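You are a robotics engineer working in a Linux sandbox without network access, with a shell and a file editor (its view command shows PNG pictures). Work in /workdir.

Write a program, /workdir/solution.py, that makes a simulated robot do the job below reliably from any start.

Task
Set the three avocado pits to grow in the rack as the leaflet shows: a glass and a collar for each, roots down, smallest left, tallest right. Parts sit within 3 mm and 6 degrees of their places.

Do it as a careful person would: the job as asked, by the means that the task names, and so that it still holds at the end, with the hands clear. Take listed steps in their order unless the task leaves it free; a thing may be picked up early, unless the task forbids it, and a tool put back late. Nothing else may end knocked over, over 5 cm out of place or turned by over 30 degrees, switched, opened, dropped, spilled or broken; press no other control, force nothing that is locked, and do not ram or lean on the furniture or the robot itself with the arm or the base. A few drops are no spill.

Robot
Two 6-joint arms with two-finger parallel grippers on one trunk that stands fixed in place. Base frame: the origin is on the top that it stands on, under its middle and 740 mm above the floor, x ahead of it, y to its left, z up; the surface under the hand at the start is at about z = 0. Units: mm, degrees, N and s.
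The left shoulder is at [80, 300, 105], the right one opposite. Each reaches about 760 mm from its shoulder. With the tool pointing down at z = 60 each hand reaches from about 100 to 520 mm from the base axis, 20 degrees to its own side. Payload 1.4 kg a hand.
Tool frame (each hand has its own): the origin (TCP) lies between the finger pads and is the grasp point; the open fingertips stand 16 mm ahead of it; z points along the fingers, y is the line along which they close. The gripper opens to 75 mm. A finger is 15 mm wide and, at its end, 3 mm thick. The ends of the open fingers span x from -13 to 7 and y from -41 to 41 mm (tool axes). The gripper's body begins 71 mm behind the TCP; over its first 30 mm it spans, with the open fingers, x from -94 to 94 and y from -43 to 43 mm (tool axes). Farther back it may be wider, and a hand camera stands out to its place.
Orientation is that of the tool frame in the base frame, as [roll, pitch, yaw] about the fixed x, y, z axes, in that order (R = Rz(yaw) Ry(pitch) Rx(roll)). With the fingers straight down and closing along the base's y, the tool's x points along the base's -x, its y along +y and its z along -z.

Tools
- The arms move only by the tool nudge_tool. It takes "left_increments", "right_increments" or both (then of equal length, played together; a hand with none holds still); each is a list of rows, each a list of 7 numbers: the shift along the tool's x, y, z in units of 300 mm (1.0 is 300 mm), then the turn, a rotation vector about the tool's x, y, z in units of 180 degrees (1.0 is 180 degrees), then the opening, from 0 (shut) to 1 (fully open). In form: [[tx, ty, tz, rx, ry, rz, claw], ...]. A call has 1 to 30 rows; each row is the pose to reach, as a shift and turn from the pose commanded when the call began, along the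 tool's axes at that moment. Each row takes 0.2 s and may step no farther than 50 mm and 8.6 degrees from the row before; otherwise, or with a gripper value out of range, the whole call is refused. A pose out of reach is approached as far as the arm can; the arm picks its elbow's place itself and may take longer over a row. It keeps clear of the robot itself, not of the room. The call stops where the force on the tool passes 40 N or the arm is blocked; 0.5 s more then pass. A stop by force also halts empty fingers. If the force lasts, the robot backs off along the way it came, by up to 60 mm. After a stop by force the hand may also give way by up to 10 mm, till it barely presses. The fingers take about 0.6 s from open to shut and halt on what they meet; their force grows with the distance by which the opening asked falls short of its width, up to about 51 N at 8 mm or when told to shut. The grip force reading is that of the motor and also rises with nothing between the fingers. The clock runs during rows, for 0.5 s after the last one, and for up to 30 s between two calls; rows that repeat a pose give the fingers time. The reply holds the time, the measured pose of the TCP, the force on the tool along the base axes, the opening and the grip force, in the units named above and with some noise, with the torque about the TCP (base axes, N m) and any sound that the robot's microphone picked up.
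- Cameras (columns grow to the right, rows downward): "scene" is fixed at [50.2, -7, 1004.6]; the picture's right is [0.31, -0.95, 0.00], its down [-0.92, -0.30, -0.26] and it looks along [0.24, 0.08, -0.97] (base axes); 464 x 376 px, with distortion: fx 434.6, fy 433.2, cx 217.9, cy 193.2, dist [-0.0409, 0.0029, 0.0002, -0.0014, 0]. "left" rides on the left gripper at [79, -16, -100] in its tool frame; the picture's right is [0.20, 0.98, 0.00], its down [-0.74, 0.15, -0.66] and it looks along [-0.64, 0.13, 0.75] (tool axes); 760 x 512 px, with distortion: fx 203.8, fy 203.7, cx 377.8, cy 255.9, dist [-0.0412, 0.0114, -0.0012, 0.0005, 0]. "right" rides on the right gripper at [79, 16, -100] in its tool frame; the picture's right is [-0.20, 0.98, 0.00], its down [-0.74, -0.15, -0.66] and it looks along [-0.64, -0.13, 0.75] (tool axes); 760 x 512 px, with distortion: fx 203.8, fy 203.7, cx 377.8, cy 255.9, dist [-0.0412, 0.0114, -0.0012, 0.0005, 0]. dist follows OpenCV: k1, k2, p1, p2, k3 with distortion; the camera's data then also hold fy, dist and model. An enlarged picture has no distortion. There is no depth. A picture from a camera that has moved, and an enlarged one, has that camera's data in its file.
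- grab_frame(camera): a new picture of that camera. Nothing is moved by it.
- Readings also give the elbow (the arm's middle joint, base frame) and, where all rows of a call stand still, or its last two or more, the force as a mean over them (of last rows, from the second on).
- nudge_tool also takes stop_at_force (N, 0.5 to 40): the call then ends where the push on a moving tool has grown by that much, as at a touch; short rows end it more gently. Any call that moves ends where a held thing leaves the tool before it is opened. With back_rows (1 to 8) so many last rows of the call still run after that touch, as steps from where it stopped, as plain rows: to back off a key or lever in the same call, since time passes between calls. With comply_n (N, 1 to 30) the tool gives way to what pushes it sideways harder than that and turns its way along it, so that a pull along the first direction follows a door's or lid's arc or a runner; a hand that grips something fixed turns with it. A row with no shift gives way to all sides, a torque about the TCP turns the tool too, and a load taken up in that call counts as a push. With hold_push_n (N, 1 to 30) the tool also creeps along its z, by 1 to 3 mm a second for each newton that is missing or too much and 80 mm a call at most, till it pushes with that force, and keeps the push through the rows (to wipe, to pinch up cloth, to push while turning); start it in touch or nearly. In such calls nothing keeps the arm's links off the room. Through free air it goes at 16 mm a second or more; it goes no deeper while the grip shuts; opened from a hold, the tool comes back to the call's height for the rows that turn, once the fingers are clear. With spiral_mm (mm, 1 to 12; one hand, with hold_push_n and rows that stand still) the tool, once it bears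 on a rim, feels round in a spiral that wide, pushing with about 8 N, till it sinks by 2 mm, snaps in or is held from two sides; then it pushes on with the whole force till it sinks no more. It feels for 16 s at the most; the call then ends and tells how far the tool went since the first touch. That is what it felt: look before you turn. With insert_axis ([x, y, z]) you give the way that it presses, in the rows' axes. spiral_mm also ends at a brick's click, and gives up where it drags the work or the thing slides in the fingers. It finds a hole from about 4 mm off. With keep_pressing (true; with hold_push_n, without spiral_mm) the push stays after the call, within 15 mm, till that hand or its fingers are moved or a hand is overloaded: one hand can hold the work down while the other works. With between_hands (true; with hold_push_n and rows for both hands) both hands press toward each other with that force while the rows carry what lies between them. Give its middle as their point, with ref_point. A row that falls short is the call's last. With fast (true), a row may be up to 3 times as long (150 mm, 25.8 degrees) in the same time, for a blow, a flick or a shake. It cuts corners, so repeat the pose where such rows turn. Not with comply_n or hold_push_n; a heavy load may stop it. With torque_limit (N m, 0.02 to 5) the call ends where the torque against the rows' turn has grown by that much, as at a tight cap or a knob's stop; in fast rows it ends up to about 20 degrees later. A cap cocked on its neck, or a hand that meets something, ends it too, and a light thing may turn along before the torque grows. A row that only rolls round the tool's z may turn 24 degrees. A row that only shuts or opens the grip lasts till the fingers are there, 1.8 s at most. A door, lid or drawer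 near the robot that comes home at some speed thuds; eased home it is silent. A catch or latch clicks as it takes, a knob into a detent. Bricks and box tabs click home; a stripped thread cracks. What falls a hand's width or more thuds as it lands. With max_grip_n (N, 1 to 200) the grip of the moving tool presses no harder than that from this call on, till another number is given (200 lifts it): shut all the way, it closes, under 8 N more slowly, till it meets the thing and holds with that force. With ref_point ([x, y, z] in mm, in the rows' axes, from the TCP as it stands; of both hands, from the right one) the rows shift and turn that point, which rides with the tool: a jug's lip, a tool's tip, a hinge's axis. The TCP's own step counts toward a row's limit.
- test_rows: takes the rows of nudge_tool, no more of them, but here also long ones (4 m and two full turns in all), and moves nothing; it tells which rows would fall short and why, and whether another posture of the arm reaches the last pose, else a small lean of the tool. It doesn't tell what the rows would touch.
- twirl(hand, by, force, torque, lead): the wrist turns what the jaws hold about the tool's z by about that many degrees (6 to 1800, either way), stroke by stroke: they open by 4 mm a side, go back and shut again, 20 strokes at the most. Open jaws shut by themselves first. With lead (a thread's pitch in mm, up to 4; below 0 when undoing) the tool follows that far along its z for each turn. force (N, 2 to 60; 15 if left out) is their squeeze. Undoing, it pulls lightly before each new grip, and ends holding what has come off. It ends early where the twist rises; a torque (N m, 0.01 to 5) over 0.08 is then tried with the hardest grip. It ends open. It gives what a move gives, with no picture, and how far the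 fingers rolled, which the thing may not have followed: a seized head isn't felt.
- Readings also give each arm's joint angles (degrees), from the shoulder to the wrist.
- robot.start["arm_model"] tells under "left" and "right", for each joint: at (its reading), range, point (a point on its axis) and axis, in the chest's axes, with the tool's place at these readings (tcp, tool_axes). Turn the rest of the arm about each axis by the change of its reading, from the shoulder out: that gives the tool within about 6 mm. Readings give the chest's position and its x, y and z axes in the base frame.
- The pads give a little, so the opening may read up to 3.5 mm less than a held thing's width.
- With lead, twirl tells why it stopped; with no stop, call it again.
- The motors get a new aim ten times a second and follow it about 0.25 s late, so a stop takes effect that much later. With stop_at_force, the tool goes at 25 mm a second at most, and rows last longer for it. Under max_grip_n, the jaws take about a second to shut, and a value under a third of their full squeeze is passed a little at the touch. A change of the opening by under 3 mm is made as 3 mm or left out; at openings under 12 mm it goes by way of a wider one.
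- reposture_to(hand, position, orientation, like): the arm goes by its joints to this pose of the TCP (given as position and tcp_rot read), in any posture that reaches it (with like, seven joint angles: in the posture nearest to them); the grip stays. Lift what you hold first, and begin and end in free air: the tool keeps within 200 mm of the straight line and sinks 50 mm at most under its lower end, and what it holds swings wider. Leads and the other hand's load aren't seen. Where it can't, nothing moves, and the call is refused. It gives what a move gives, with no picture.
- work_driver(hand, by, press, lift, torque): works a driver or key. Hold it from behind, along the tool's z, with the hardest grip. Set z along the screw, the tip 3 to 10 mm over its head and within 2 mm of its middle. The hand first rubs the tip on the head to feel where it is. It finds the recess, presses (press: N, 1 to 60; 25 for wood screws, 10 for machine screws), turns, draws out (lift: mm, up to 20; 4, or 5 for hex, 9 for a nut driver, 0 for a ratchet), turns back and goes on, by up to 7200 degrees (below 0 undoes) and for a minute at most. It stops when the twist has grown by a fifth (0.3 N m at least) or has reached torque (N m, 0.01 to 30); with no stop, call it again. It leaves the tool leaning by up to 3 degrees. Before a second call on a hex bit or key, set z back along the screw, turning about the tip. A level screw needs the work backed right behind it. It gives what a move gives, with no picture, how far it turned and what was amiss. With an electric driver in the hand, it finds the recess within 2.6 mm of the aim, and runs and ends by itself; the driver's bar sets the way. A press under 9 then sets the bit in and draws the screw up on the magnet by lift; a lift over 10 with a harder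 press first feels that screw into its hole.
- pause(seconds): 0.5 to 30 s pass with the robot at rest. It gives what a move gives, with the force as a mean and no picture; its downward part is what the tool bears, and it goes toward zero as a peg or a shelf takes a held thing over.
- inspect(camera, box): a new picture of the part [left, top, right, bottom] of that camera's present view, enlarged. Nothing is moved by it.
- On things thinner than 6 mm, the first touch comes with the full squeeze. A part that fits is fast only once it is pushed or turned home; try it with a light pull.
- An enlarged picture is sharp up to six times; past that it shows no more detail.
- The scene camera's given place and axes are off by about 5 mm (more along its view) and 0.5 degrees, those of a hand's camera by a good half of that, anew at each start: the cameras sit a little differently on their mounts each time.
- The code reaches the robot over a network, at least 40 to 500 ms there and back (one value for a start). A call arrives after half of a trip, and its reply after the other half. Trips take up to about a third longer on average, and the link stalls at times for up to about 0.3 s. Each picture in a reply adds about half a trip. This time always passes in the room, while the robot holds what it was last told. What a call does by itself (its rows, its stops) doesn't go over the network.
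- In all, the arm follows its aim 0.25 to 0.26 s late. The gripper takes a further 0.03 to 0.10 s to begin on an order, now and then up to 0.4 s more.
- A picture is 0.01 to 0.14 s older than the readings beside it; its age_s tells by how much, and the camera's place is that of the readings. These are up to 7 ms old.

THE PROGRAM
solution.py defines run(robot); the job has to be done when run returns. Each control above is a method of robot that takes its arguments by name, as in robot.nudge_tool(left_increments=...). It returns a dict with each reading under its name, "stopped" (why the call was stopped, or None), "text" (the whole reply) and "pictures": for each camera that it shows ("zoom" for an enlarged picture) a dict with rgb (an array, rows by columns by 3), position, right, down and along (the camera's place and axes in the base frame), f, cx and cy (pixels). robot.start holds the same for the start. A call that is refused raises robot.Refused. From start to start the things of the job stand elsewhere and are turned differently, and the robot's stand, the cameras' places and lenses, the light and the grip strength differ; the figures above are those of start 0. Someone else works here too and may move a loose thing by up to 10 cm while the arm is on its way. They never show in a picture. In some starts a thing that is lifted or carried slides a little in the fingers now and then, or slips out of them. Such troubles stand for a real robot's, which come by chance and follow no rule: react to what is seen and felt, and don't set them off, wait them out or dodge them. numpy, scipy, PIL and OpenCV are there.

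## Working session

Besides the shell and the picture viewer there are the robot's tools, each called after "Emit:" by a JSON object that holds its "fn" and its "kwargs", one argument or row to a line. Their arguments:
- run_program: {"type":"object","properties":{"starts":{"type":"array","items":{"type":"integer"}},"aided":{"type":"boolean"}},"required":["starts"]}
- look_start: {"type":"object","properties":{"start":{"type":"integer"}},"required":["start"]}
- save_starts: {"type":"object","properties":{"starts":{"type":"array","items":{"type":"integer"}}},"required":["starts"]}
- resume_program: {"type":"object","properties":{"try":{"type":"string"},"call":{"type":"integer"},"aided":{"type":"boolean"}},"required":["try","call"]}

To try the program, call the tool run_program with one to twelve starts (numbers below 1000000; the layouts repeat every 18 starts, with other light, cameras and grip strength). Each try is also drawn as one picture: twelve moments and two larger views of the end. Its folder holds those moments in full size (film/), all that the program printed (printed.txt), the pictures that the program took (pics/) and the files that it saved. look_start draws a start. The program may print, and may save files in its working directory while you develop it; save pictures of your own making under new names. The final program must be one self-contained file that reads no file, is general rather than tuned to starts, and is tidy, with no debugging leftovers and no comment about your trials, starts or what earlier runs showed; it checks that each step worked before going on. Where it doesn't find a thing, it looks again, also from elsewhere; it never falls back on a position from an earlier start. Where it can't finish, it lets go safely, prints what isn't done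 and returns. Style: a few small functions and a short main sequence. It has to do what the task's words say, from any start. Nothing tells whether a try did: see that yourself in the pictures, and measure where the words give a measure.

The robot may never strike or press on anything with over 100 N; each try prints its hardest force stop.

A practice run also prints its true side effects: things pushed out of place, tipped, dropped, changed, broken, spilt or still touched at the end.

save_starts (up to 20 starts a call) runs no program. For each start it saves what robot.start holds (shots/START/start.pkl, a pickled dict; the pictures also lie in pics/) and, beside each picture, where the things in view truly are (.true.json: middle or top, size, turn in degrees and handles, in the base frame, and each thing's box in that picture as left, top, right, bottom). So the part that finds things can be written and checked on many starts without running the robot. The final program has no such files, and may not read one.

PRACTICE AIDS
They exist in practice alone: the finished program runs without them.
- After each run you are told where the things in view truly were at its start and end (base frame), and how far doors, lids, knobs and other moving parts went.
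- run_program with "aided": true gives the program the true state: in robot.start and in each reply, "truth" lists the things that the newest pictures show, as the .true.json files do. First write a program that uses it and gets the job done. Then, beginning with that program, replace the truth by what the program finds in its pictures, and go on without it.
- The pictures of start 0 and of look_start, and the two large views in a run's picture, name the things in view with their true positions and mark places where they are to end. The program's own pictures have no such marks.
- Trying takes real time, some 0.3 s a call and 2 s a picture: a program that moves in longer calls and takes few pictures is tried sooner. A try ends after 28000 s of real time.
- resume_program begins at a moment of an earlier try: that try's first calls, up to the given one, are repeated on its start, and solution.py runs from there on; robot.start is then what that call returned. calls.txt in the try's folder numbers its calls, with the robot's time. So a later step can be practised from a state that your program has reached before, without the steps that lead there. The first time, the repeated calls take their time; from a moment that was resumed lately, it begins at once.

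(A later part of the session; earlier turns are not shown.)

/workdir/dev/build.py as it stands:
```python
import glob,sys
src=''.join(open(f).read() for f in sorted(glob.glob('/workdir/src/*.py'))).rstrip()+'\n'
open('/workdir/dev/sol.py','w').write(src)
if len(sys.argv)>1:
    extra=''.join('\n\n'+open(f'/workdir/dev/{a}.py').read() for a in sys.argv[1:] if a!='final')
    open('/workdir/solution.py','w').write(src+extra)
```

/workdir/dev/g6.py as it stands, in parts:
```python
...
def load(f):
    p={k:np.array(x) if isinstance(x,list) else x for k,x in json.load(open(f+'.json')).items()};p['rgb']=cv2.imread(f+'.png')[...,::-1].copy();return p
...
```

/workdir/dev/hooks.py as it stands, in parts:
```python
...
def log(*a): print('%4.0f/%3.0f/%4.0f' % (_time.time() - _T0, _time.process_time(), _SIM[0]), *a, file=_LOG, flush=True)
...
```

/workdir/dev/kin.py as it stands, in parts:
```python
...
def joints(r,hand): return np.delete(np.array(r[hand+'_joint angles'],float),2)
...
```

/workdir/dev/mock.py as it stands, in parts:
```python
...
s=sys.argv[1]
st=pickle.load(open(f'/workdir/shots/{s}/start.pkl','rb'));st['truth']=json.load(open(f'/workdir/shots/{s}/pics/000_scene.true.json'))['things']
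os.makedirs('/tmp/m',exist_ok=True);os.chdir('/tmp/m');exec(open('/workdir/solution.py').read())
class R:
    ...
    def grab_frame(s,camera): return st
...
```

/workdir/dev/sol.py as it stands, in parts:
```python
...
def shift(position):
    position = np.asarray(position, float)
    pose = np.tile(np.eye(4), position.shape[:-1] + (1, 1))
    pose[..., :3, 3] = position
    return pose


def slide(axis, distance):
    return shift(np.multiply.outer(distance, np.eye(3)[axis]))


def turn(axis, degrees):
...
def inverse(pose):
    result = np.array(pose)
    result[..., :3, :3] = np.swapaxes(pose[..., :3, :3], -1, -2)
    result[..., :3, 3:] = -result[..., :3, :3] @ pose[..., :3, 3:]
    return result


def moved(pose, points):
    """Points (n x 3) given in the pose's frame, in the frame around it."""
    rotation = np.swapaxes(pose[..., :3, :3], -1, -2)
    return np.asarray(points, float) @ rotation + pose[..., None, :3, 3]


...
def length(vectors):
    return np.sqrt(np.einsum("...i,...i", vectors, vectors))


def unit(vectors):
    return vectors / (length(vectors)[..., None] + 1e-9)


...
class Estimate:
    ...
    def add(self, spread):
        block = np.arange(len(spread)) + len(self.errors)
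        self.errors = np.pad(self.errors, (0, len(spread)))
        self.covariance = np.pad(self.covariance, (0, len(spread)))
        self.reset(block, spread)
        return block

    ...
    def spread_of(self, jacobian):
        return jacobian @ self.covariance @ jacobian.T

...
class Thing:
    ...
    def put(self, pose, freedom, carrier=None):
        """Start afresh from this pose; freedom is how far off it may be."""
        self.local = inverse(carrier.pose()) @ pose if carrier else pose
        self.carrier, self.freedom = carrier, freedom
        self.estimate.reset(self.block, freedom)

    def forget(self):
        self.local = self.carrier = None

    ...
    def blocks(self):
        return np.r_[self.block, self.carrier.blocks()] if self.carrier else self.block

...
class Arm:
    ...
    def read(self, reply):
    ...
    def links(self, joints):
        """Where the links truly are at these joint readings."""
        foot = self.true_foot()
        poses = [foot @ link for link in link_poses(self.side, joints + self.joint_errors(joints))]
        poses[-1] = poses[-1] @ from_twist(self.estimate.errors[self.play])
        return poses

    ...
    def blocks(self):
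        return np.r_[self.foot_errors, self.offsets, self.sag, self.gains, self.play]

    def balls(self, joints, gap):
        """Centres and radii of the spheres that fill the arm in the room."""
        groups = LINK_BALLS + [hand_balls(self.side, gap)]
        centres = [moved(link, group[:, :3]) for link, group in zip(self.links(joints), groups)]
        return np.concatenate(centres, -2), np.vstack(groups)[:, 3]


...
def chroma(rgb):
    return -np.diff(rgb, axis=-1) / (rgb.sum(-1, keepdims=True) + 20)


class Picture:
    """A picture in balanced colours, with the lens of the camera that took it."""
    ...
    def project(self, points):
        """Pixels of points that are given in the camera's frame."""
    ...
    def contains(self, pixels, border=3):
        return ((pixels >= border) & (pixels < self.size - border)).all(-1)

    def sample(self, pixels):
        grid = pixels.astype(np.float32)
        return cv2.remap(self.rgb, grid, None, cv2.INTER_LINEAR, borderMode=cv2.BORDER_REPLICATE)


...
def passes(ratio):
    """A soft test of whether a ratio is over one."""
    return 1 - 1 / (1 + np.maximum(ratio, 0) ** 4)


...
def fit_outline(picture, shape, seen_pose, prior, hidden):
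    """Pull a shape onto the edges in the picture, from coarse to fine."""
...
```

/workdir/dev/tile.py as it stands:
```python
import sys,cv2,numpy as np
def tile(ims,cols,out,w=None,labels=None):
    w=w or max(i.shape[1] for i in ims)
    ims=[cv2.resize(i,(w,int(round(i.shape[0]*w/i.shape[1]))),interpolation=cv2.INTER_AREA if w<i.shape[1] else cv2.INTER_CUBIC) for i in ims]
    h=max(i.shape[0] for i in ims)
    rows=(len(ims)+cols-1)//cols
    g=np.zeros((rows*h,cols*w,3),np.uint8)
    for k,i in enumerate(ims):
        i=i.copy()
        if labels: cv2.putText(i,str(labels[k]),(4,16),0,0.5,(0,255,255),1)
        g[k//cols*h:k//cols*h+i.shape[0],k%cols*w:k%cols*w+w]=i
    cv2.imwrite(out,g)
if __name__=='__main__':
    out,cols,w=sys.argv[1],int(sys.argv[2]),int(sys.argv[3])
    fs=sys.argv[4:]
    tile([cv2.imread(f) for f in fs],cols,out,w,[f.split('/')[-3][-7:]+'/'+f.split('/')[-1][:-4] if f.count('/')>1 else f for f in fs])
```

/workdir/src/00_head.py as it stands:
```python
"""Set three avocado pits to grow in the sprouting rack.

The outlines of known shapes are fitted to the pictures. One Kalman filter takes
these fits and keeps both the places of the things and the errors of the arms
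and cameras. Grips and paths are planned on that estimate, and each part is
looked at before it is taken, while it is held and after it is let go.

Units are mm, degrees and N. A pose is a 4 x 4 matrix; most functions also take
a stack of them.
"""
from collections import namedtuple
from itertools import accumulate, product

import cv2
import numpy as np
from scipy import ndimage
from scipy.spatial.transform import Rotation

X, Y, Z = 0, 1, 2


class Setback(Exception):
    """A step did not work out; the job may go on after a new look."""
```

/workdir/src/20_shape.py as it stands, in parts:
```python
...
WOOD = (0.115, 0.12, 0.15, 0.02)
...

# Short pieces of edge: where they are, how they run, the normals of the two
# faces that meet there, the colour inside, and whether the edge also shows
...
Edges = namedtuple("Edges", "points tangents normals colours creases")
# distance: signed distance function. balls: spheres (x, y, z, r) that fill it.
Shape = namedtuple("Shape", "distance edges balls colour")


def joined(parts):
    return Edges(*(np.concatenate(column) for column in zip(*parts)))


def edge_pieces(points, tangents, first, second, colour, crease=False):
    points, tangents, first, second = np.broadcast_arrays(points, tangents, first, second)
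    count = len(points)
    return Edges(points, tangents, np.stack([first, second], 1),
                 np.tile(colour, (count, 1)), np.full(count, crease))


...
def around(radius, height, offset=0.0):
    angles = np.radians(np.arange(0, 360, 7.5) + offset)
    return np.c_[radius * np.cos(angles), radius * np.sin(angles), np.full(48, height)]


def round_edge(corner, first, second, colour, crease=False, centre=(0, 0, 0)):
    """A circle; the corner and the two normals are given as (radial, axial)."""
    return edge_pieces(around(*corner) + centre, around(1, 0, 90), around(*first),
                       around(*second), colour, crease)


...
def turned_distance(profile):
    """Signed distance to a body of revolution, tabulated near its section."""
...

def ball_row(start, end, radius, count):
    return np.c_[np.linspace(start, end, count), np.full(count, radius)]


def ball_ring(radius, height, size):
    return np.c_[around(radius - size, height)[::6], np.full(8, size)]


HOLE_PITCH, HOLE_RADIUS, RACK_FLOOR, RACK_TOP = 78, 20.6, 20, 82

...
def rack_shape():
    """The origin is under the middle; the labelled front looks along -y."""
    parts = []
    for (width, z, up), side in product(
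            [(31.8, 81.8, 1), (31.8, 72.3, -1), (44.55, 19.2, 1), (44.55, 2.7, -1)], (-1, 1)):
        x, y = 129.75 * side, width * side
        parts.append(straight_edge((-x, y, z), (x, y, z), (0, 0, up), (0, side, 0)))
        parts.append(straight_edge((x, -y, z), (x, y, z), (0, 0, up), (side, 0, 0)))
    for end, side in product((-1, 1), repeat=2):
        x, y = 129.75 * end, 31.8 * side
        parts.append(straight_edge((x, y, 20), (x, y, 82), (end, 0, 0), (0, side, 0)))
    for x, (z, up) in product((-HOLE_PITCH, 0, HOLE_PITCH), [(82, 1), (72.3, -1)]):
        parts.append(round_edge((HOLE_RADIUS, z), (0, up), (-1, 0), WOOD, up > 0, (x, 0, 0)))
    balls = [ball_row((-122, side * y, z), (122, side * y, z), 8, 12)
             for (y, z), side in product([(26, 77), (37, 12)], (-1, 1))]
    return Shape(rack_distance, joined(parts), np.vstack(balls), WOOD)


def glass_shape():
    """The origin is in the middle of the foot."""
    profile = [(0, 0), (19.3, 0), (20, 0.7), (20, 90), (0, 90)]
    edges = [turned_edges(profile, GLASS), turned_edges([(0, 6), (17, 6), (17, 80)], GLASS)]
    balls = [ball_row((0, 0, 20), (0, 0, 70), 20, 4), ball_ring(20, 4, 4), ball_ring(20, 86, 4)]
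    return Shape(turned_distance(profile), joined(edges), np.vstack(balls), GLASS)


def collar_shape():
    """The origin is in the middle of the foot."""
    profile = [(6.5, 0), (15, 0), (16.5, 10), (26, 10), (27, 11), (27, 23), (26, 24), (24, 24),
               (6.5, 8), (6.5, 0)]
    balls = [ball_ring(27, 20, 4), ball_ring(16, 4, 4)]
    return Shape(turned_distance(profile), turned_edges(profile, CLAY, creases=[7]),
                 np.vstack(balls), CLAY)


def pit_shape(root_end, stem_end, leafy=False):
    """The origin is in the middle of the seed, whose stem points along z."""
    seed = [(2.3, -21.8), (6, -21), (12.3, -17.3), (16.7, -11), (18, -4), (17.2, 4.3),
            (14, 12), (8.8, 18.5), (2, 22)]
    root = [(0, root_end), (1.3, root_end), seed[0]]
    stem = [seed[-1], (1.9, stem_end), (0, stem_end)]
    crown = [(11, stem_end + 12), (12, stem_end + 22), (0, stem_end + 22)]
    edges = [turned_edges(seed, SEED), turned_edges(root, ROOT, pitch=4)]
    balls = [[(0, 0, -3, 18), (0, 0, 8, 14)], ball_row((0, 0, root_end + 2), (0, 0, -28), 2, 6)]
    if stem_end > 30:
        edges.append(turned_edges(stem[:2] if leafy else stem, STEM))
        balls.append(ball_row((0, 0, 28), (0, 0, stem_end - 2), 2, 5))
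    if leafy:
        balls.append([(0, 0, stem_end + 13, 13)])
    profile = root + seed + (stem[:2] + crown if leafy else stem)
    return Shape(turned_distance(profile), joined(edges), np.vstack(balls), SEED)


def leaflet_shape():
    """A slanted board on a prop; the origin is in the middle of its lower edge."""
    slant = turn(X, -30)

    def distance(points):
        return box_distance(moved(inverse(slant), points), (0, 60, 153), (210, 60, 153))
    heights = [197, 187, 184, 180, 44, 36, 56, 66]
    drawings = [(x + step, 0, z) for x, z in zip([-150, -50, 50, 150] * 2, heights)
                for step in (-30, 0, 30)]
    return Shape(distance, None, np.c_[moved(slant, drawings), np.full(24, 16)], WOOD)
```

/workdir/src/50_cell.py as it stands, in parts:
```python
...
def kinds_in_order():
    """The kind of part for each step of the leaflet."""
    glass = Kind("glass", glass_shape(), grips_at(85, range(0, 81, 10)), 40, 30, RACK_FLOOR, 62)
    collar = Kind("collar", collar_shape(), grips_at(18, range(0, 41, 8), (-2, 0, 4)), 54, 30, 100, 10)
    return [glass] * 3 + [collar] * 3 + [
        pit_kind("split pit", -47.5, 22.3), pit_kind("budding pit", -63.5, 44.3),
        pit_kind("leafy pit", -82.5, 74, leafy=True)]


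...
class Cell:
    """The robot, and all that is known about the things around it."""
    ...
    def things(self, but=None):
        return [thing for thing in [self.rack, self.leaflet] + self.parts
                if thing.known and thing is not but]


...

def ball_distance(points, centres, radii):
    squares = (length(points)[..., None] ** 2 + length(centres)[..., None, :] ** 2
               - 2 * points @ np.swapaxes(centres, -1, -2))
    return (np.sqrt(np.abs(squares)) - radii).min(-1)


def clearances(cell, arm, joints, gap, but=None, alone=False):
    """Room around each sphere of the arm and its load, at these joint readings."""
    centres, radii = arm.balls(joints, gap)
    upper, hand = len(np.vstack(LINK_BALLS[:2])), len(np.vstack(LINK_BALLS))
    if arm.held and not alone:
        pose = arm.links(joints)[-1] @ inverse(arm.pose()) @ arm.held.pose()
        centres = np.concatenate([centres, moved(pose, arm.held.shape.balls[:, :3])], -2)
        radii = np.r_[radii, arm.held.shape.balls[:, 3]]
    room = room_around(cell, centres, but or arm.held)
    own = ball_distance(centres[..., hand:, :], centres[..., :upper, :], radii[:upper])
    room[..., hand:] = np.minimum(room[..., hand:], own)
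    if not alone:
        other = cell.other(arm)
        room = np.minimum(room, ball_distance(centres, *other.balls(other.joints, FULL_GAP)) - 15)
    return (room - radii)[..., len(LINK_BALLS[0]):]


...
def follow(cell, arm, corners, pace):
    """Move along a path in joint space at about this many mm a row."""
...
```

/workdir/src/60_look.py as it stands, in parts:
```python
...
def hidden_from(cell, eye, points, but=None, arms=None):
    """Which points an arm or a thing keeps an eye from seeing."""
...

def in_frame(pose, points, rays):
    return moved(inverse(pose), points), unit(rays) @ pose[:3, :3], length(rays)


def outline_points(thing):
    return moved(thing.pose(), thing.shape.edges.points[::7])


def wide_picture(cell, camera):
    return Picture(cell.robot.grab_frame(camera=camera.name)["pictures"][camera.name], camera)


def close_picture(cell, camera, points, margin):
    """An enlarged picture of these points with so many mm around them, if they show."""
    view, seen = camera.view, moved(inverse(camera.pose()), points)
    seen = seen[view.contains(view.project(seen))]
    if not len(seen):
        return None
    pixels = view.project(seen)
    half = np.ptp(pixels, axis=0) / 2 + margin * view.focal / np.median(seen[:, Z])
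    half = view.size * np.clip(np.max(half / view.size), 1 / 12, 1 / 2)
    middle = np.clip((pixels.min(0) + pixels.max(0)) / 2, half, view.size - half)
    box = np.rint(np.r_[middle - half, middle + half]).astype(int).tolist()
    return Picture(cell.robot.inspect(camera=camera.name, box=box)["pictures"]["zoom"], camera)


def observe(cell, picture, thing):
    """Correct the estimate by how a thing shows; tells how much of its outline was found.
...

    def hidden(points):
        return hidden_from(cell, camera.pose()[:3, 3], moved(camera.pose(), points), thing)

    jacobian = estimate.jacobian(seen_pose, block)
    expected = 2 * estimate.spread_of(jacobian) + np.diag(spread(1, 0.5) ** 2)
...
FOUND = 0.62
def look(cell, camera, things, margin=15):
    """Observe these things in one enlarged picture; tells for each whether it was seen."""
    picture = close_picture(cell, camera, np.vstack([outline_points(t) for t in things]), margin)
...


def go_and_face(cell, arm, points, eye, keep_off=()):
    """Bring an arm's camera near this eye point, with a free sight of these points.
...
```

View /workdir/view/a.png

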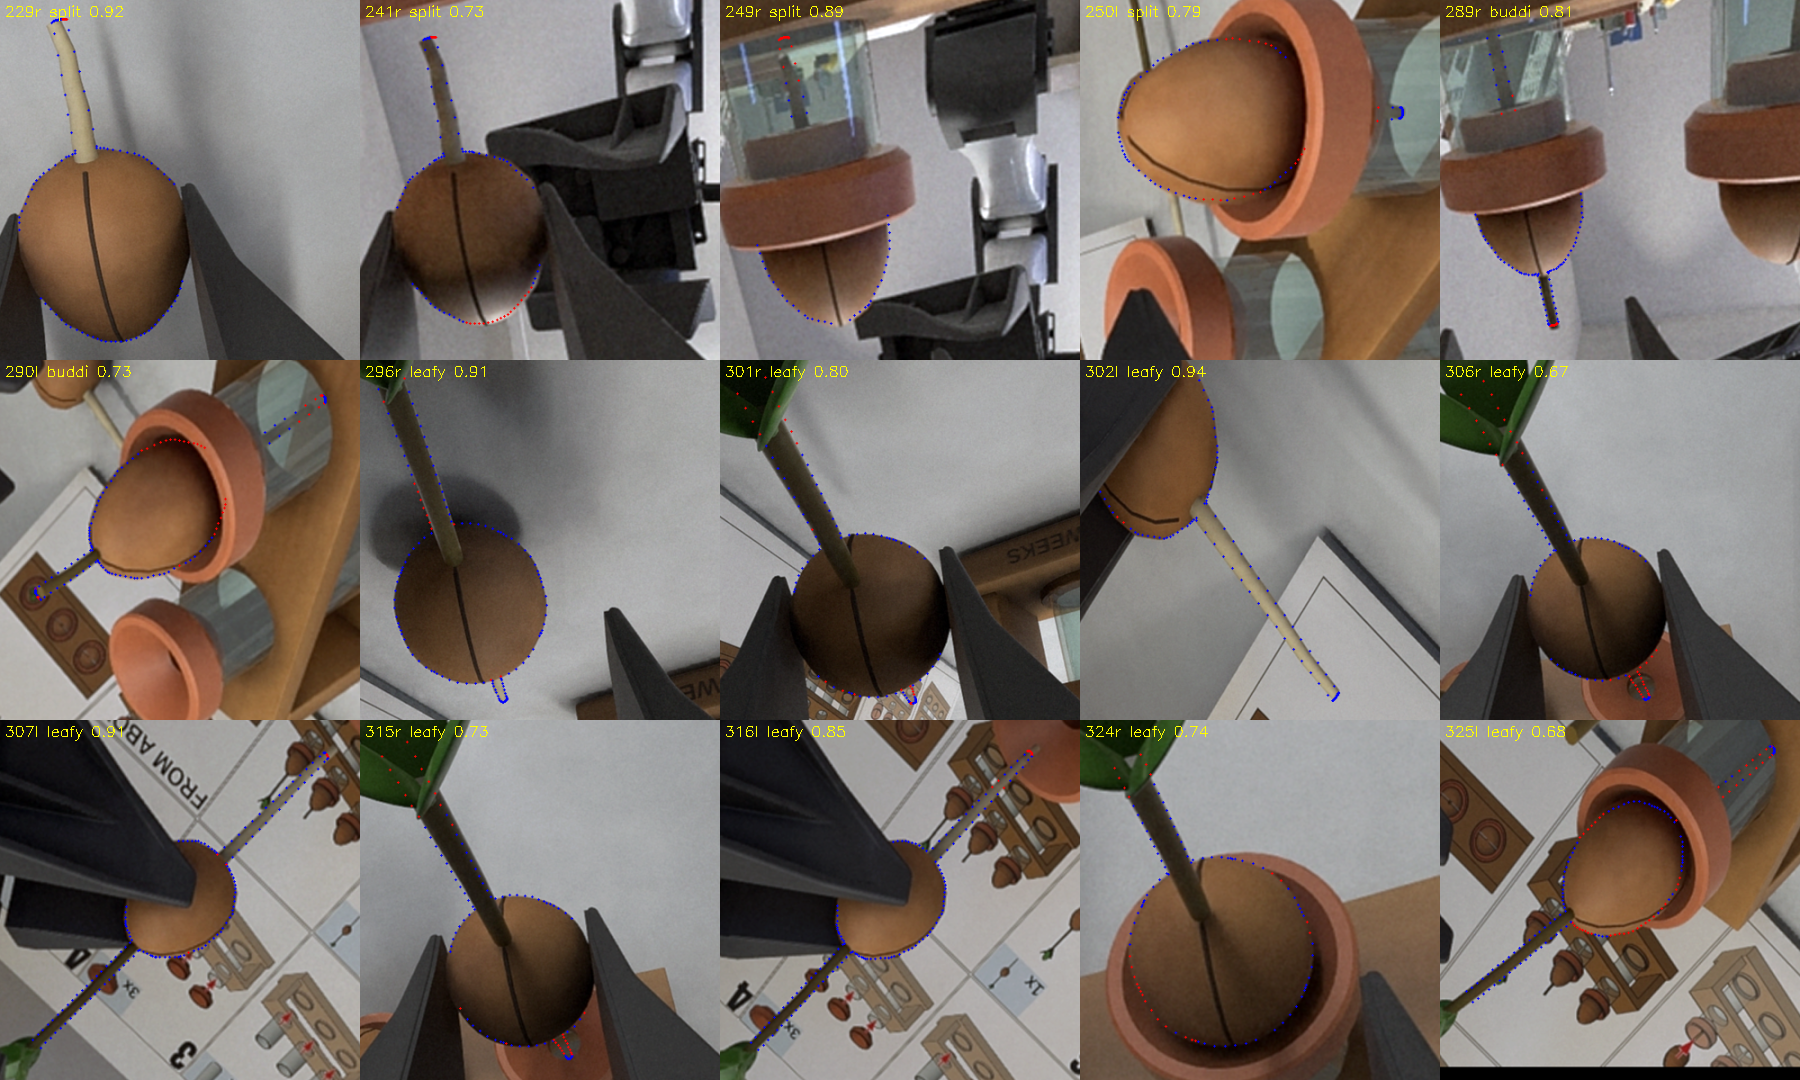

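```bash
cd /workdir && python3 - <<'E'
p='src/20_shape.py';s=open(p).read()
a=s.index('WOOD = ');b=s.index('# Short pieces')
s=s[:a]+'''WOOD = (0.115, 0.11, 0.145, 0.02)
CLAY = (0.19, 0.078, 0.165, 0.02)
SEED = (0.15, 0.115, 0.15, 0.015)
ROOT = (0.035, 0.075, 0.07, 0.015)
STEM = (0.06, 0.14, 0.11, 0.02)
GLASS = (-0.05, 0.03, 9.0, 0.003)

'''+s[b:]
s=s.replace('''# distance: signed distance function. balls: spheres (x, y, z, r) that fill it.
Shape = namedtuple("Shape", "distance edges balls colour")''','''# distance: signed distance function. balls: spheres (x, y, z, r) that fill it.
# rests: the poses in which it can stand or lie on the table.
Shape = namedtuple("Shape", "distance edges balls colour rests")''')
s=s.replace('''    return edge_pieces(around(*corner) + centre, around(1, 0, 90), around(*first),
                       around(*second), colour, crease)''','''    edges = edge_pieces(around(*corner) + centre, around(1, 0, 90), around(*first),
                        around(*second), colour, crease)
    return Edges(*(column[::int(11 / corner[0]) + 1] for column in edges))''')
s=s.replace('''def ball_row(''','''def ball_distance(points, centres, radii):
    squares = (length(points)[..., None] ** 2 + length(centres)[..., None, :] ** 2
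               - 2 * points @ np.swapaxes(centres, -1, -2))
    return (np.sqrt(np.abs(squares)) - radii).min(-1)


def ball_row(''',1)
s=s.replace('''HOLE_PITCH, HOLE''','''def lying(height):
    return slide(Z, height) @ turn(Z, np.arange(0, 360, 15)) @ turn(Y, 90)


HOLE_PITCH, HOLE''',1)
s=s.replace("(31.8, 81.8, 1), (31.8, 72.3, -1), (44.55, 19.2, 1), (44.55, 2.7, -1)","(31.9, 81.8, 1), (31.9, 72.3, -1), (44.8, 19.5, 1), (44.8, 2.5, -1)")
s=s.replace('''    balls = [ball_row((-122, side * y, z), (122, side * y, z), 8, 12)
             for (y, z), side in product([(26, 77), (37, 12)], (-1, 1))]
    return Shape(rack_distance, joined(parts), np.vstack(balls), WOOD)''','''    return Shape(rack_distance, joined(parts), ball_row((-92, 0, 38), (92, 0, 38), 47, 7), WOOD,
                 turn(Z, np.arange(0, 180, 6)))''')
s=s.replace("[(0, 0), (19.3, 0), (20, 0.7), (20, 90), (0, 90)]","[(0, 0), (18.8, 0), (20, 1.2), (20, 90), (0, 90)]").replace("[(0, 6), (17, 6), (17, 80)]","[(0, 5.7), (17.2, 5.7), (17.2, 80)]")
s=s.replace('''    return Shape(turned_distance(profile), joined(edges), np.vstack(balls), GLASS)''','''    return Shape(turned_distance(profile), joined(edges), np.vstack(balls), GLASS,
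                 [np.eye(4), *lying(20)])''')
s=s.replace('''    balls = [ball_ring(27, 20, 4), ball_ring(16, 4, 4)]''','''    balls = [ball_ring(27.5, 17, 8), ball_ring(17, 8, 8)]''').replace('''np.vstack(balls), CLAY)''','''np.vstack(balls), CLAY, [np.eye(4), slide(Z, 24) @ turn(Y, 180)])''').replace("(15, 0), (16.5, 10)","(15.3, 0), (16.3, 10)")
s=s.replace("[(2.3, -21.8), (6, -21), (12.3, -17.3), (16.7, -11), (18, -4), (17.2, 4.3),","[(2.3, -21.7), (6, -20.8), (12.3, -17.3), (16.8, -11), (18.4, -4), (17.3, 4.3),")
s=s.replace("crown = [(11, stem_end + 12), (12, stem_end + 22), (0, stem_end + 22)]","crown = [(11, stem_end + 14), (12, stem_end + 28), (0, stem_end + 28)]").replace("(0, 0, stem_end + 13, 13)","(0, 0, stem_end + 18, 13)").replace("(1.9, stem_end)","(1.7, stem_end)")
s=s.replace("np.vstack(balls), SEED)","np.vstack(balls), SEED, lying(17.7))")
s=s.replace("(0, 60, 153), (210, 60, 153))","(0, 200, 153), (210, 200, 153))").replace("np.full(24, 16)], WOOD)","np.full(24, 16)], WOOD,\n                 turn(Z, np.arange(-130, -50, 3)))")
open(p,'w').write(s)
p='src/50_cell.py';s=open(p).read()
a=s.index('def ball_distance');b=s.index('def clearances');s=s[:a]+s[b:]
s=s.replace("-82.5, 74, leafy","-82.5, 68, leafy").replace("54, 30, 100, 10)","54, 30, 101, 9)")
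open(p,'w').write(s)
E
cat > src/70_find.py <<'E'
# ---------------------------------------------------------------------- finding

TABLE = np.mgrid[20:720:6, -750:750:6, 0:1].reshape(3, -1).T.astype(float)
RAISED, LOOKOUT = (0, -10, 85, 72, 90, 0), (0, -20, 85, 80, 75, 80)
ON_TABLE = np.array([4, 4, 0.3, 0.5, 0.5, 5])


def mask_known(cell, picture):
    """Which pixels show neither an arm nor a thing that has been found."""
    mask, eye = np.ones(picture.rgb.shape[:2], np.float32), inverse(picture.pose)
    for thing in cell.things(but=cell.leaflet):
        seen = moved(eye, outline_points(thing))
        if np.all(seen[:, Z] > 0):
            hull = cv2.convexHull(picture.project(seen).astype(np.int32))
            cv2.fillConvexPoly(mask, hull, 0)
    for arm in cell.arms:
        centres, radii = arm.balls(picture.joints[arm], arm.felt_gap)
        for centre, radius in zip(moved(eye, centres), radii):
            if centre[Z] > radius + 25:
                size = int(radius * picture.focal[0] / centre[Z])
                cv2.circle(mask, picture.project(centre).astype(int).tolist(), size, 0, -1)
    return cv2.erode(mask, np.ones((5, 5)))


def likeness(picture, colour):
    """How well each pixel has this hue and about this strength of colour, from 0 to 1."""
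    tint = chroma(cv2.blur(picture.rgb, (3, 3))) @ (1, 1j) / complex(*colour[:2])
    return (passes(np.abs(tint) / 0.35) * (1 - passes(np.abs(tint) / 2))
            * (1 - passes(np.abs(np.angle(tint)) / (0.6 if colour == GLASS else 0.22))))


def marks(shape):
    """Some points within a shape's spheres, and as many just outside them."""
    centres, radii = shape.balls[:, :3], shape.balls[:, 3]
    room = radii.max() + 14
    points = np.random.default_rng(0).uniform(centres.min(0) - room, centres.max(0) + room, (9000, 3))
    distance = ball_distance(points, centres, radii)
    return np.vstack([points[distance < -1][:50], points[np.abs(distance - 10) < 3][:50]])


def likely_poses(cell, pictures, shape):
    """For each spot where the pictures agree on the shape's colour, its best rests there."""
    layers = [np.dstack([likeness(picture, shape.colour), np.ones(picture.size[::-1])])
              * mask_known(cell, picture)[..., None] for picture in pictures]

    def coloured(points):
        total = 0
        for picture, layer in zip(pictures, layers):
            pixels = picture.project(moved(inverse(picture.pose), points)).astype(np.float32)
            total += cv2.remap(layer, pixels, None, cv2.INTER_NEAREST).mean(1)
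        return total[:, 0] / (total[:, 1] + 0.2)

    points, scores = marks(shape), np.zeros((len(shape.rests), len(TABLE)))
    for score, rest in zip(scores, shape.rests):
        inside, outside = np.split(moved(rest, points), 2)
        likely = coloured(TABLE[:, None] + inside[:3]) > 0.25
        if likely.any():
            score[likely] = (coloured(TABLE[likely, None] + inside)
                             - coloured(TABLE[likely, None] + outside))
    if cell.leaflet.known:
        scores[:, cell.leaflet.distance(TABLE) < 0] = 0
    while scores.max() > 0.15:
        near = length(TABLE - TABLE[scores.max(0).argmax()]) < 36
        yield [shift(TABLE[np.argmax(score * near)]) @ shape.rests[index]
               for index in np.argsort(-scores[:, near].max(1))
               if (score := scores[index])[near].max() > 0.7 * scores.max()]
        scores[:, near] = 0


def cameras_of(cell):
    return [arm.camera for arm in cell.arms] + [cell.scene]


def best_camera(cell, points):
    """The camera that has the nearest, steepest and freest sight of these points."""
    def merit(camera):
        eye, seen = camera.pose()[:3, 3], moved(inverse(camera.pose()), points)
        shown = camera.view.contains(camera.view.project(seen)) & ~hidden_from(cell, eye, points)
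        return shown.mean() ** 3 * camera.view.focal[0] * eye[Z] / length(seen.mean(0)) ** 2
    return max(cameras_of(cell), key=merit)


def identify(cell, family, poses):
    """Look closely at a spot, and put there the thing of the family that fits best."""
    shapes = {thing.name: thing.shape for thing in family}
    points = moved(np.array(poses), family[-1].shape.edges.points[::40]).reshape(-1, 3)
    camera = best_camera(cell, points[::len(poses)])
    picture = close_picture(cell, camera, points, 30)
    if not picture:
        return
    fits = []
    jacobian = cell.estimate.jacobian(lambda: inverse(camera.pose()) @ shift(poses[0][:3, 3]),
                                      camera.blocks())
    doubt = cell.estimate.spread_of(jacobian) + np.diag((1.5 * ON_TABLE) ** 2)
    for name, pose in product(shapes, poses):
        axes = np.kron(np.eye(2), pose[:3, :3])
        seen_pose = inverse(camera.pose()) @ pose
        fit = fit_outline(picture, shapes[name], seen_pose, axes.T @ doubt @ axes,
                          hidden_in(cell, camera))
        fits.append((fit.count * (fit.share - 0.55), fit.share, name, pose))
    _, share, name, pose = max(fits, key=lambda entry: entry[0])
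    for thing in family:
        if thing.name == name and not thing.known and share > 0.7:
            thing.put(pose, ON_TABLE)
            if (observe(cell, picture, thing) or 0) < FOUND:
                thing.forget()
            return


def find(cell, pictures, family):
    if not all(thing.known for thing in family):
        for poses in islice(likely_poses(cell, pictures, family[0].shape), len(family) + 2):
            identify(cell, family, poses)
            if all(thing.known for thing in family):
                return


def overview(cell, camera):
    """A wide picture, with the camera's place checked against the rack."""
    if cell.rack.known:
        look(cell, camera, [cell.rack], 50)
    picture = Picture(cell.robot.grab_frame(camera=camera.name)["pictures"][camera.name], camera)
    picture.joints = {arm: arm.joints for arm in cell.arms}
    return picture


def find_rack(cell):
    for lean in (0, -20, 20):
        for arm in cell.arms:
            follow(cell, arm, np.array([arm.joints, RAISED, np.add(LOOKOUT, (lean, 0, 0, 0, 0, 0))]), 30)
        find(cell, [overview(cell, camera) for camera in cameras_of(cell)], [cell.rack])
        if cell.rack.known:
            pictures = [overview(cell, camera) for camera in cameras_of(cell)]
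            for poses in likely_poses(cell, pictures, cell.leaflet.shape):
                cell.leaflet.put(poses[0], ON_TABLE)
                return
    raise Setback("the rack and its leaflet aren't to be seen")


def find_parts(cell):
    """Look over the table, from ever other places, until all parts are found."""
    pictures = []
    for scatter in (0, 60, 100, 100, 140):
        if all(part.known for part in cell.parts):
            return
        for arm in cell.arms:
            target = cell.rack.pose()[:3, 3] + (0, 170 * arm.side, 0)
            target[:2] += cell.random.normal(0, scatter, 2)
            eye = target + (0, 60 * arm.side, 400) + cell.random.normal(0, scatter, 3) * (1, 1, 0.3)
            go_and_face(cell, arm, target + around(150, 20)[::4], eye)
        pictures += [overview(cell, camera) for camera in cameras_of(cell)]
        for colour in (SEED, CLAY, GLASS):
            find(cell, pictures[-6:], [part for part in cell.parts if part.shape.colour == colour])


def lettering(cell, picture, side):
    """How much more the rack's base is streaked under the holes than between them."""
    x, z = np.meshgrid(np.arange(-126, 126, 0.5), np.arange(7, 15))
    points = moved(cell.rack.pose(), np.stack([x, np.full(x.shape, 45 * side), z], -1))
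    seen = moved(inverse(picture.camera.pose()), points)
    strip = np.log(picture.sample(picture.project(seen)).sum(-1) + 1)
    streaks = (ndimage.gaussian_filter(strip, 1) - ndimage.gaussian_filter(strip, (1, 6))) ** 2
    shown = picture.contains(picture.project(seen[4])) & ~hidden_in(cell, picture.camera)(seen[4])
    off_hole = np.abs((x[0] + HOLE_PITCH / 2) % HOLE_PITCH - HOLE_PITCH / 2)
    under, between = shown & (off_hole < 22), shown & (off_hole > 33)
    if under.sum() < 80 or between.sum() < 25:
        return None
    return np.sqrt(np.median(streaks.mean(0)[under]) / np.median(streaks.mean(0)[between]))


E
python3 - <<'E'
p='/workdir/src/60_look.py';s=open(p).read()
a=s.index('def wide_picture');b=s.index('def close_picture');s=s[:a]+s[b:]
s=s.replace('''    def hidden(points):
        return hidden_from(cell, camera.pose()[:3, 3], moved(camera.pose(), points), thing)

    jacobian =''','''    hidden = hidden_in(cell, camera, thing)
    jacobian =''')
s=s.replace('''def in_frame(''','''def hidden_in(cell, camera, but=None):
    """The same test as a function of points in a camera's frame."""
    pose = camera.pose()
    return lambda points: hidden_from(cell, pose[:3, 3], moved(pose, points), but)


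def in_frame(''')
open(p,'w').write(s)
p='/workdir/src/00_head.py';s=open(p).read()
s=s.replace("accumulate, product","accumulate, islice, product")
open(p,'w').write(s)
E
python3 dev/build.py; cat > dev/c5.py <<'E'
from rp import *
import time
class R: pass
for s in range(18):
    R.start=pickle.load(open(f'shots/{s}/start.pkl','rb'));c=Cell(R)
    if s==0:
        for q in (RAISED,LOOKOUT,(0,-20,85,80,75,-80),(0,-15,80,82,105,-80),(0,-15,80,82,60,80)):
            T=c.arms[0].links(np.array(q,float))[-1];C=T@c.arms[0].camera.local;print(q,T[:3,3],C[:3,3],C[:3,:3]@(0,-.4,.92))
    pics=[k.view for k in cameras_of(c)][2:]
    for p in pics: p.joints={a:a.joints for a in c.arms}
    t=[t for t in json.load(open(f'shots/{s}/pics/000_scene.true.json'))['things'] if 'rack' in t['name']][0]
    t0=time.time();P=next(likely_poses(c,pics,c.rack.shape));yaw=lambda P:np.degrees(np.arctan2(P[1,0],P[0,0]))
    c.rack.put(P[0],ON_TABLE);L=next(likely_poses(c,pics,c.leaflet.shape),[np.eye(4)])[0]
    print(s,len(P),P[0][:2,3]-t['centre'][:2],round((yaw(P[0])-t['yaw']+90)%180-90),'leaflet',L[:2,3],round(yaw(L)),'%.1f'%(time.time()-t0))
E
python3 dev/c5.py
```

```text
(0, -10, 85, 72, 90, 0) [349.25 299.9  260.86] [229.03 282.69 301.84] [ 0.77  0.06 -0.64]
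(0, -20, 85, 80, 75, 80) [308.28 215.   323.6 ] [243.76 163.28 421.54] [ 0.57  0.04 -0.83]
(0, -20, 85, 80, 75, -80) [321.15 298.71 305.23] [251.81 396.35 350.94] [ 0.58 -0.52 -0.63]
(0, -15, 80, 82, 105, -80) [323.63 384.8  326.39] [234.98 430.75 406.76] [ 0.64 -0.02 -0.78]
(0, -15, 80, 82, 60, 80) [308.89 179.22 349.09] [242.71 159.61 457.09] [ 0.53 -0.22 -0.83]
0 15 [29. -1.] -1 leaflet [464.  18.] -91 1.2
1 7 [132. -97.] -62 leaflet [ 248. -276.] -61 1.6
2 15 [-10.  22.] 8 leaflet [512. 216.] -97 1.3
3 6 [ 285. -241.] 59 leaflet [ 392. -282.] -61 1.8
4 10 [-4. 32.] 33 leaflet [224. 108.] -55 1.4
5 6 [ 97. -39.] 78 leaflet [ 158. -294.] -130 1.8
6 12 [-8.  7.] 0 leaflet [530. -42.] -91 1.2
7 11 [2. 9.] -25 leaflet [ 494. -348.] -94 1.1
8 15 [40.  5.] -3 leaflet [500.  24.] -82 1.2
9 9 [-18. -32.] 8 leaflet [518. -12.] -91 1.1
10 14 [25. -2.] 1 leaflet [512.  54.] -91 1.2
11 16 [51. 21.] 3 leaflet [518.  12.] -91 1.3
12 9 [-62.  26.] 5 leaflet [524.   0.] -88 1.2
13 13 [ 53. -24.] -59 leaflet [ 362. -132.] -55 1.3
14 14 [  7. -43.] 6 leaflet [302.  12.] -67 1.1
15 16 [-115.  -62.] 78 leaflet [ 302. -138.] -130 1.2
16 3 [119.  34.] -32 leaflet [ 362. -168.] -52 1.2
17 11 [ -3. -80.] -28 leaflet [494. 300.] -97 1.4
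```

```bash
cd /workdir && python3 - <<'E'
p='src/70_find.py';s=open(p).read()
a=s.index('def marks(');b=s.index('def likely_poses')
s=s[:a]+'''def marks(shape):
    """Some points just within a shape's edges, and as many just outside them."""
    edges = shape.edges
    chosen = np.flatnonzero((edges.colours == shape.colour).all(1))
    chosen = np.random.default_rng(0).permutation(chosen)[:100]
    outward = unit(edges.normals[chosen].sum(1))
    return np.vstack([edges.points[chosen] + step * outward for step in (-4, 8)])


'''+s[b:]
s=s.replace("inside[:3]) > 0.25","inside[:6]) > 0.3").replace("(0, -20, 85, 80, 75, 80)","(0, -15, 80, 82, 60, 80)").replace("> 0.7 * scores.max()","> 0.8 * scores.max()")
open(p,'w').write(s)
p='src/20_shape.py';s=open(p).read()
a=s.index('    heights = [197')
s=s[:a]+'''    middles = zip([-150, -50, 50, 150] * 2, [197, 187, 184, 180, 44, 36, 56, 66])
    drawings = []
    for (x, z), angle in product(middles, np.radians(np.arange(0, 360, 15))):
        outward = np.array([np.cos(angle), 0, np.sin(angle)])
        point, normal = moved(slant, [outward * (44, 0, 17) + (x, 0, z), outward])
        drawings.append(edge_pieces([point], normal, normal, normal, PRINT))
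    return Shape(distance, joined(drawings), None, PRINT, turn(Z, np.arange(-130, -50, 3)))


'''
s=s.replace("GLASS = (","PRINT = (0.07, 0.07, 0.1, 0.02)\nGLASS = (",1)
s=s.replace('''ball_row((-92, 0, 38), (92, 0, 38), 47, 7), WOOD,
                 turn''','None, WOOD, turn')
open(p,'w').write(s)
E
python3 dev/build.py; python3 dev/c5.py | tail -18; cat > dev/c6.py <<'E'
from rp import *
class R: pass
ims=[]
for s in (1,3,4,5,13,15,16,17):
    R.start=pickle.load(open(f'shots/{s}/start.pkl','rb'));c=Cell(R);p=c.scene.view;p.joints={a:a.joints for a in c.arms}
    m=mask_known(c,p)[...,None]
    ims.append(np.clip(np.dstack([likeness(p,k) for k in(GLASS,WOOD,CLAY)])*200+p.rgb[...,::-1]*(.1+.3*m),0,255).astype(np.uint8))
tile(ims,4,'view/a.png',w=420)
E
rm view/a.png; python3 dev/c6.py
```

```text
0 1 [-1. -7.] -1 leaflet [464.  18.] -88 1.7
1 2 [ 6. -7.] -2 leaflet [ 506. -204.] -91 2.3
2 2 [ 2. 10.] 2 leaflet [500. 108.] -91 1.8
3 1 [  3. -13.] -1 leaflet [ 512. -198.] -94 1.9
4 2 [ 14. -10.] 3 leaflet [ 542. -138.] -91 1.8
5 2 [-5. -3.] 0 leaflet [ 494. -192.] -91 2.4
6 1 [10.  7.] 0 leaflet [536. -36.] -91 1.8
7 2 [ 8. -3.] -1 leaflet [ 506. -342.] -97 1.6
8 2 [-2. 11.] 3 leaflet [506.  30.] -85 1.6
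9 2 [-12. -14.] 2 leaflet [524. -18.] -91 1.6
10 1 [-5. -2.] 1 leaflet [518.  60.] -94 1.4
11 2 [9. 3.] -3 leaflet [524.  18.] -94 1.8
12 1 [-2. 14.] -1 leaflet [530.   0.] -88 1.5
13 1 [11.  6.] 1 leaflet [554.  42.] -91 1.7
14 1 [-35. 125.] 30 leaflet [506. -54.] -94 1.7
15 1 [-13.  -8.] 0 leaflet [500.   6.] -94 1.5
16 1 [11. 10.] -2 leaflet [554.  54.] -91 1.5
17 1 [ 3. 10.] 2 leaflet [482. -18.] -85 1.7
```

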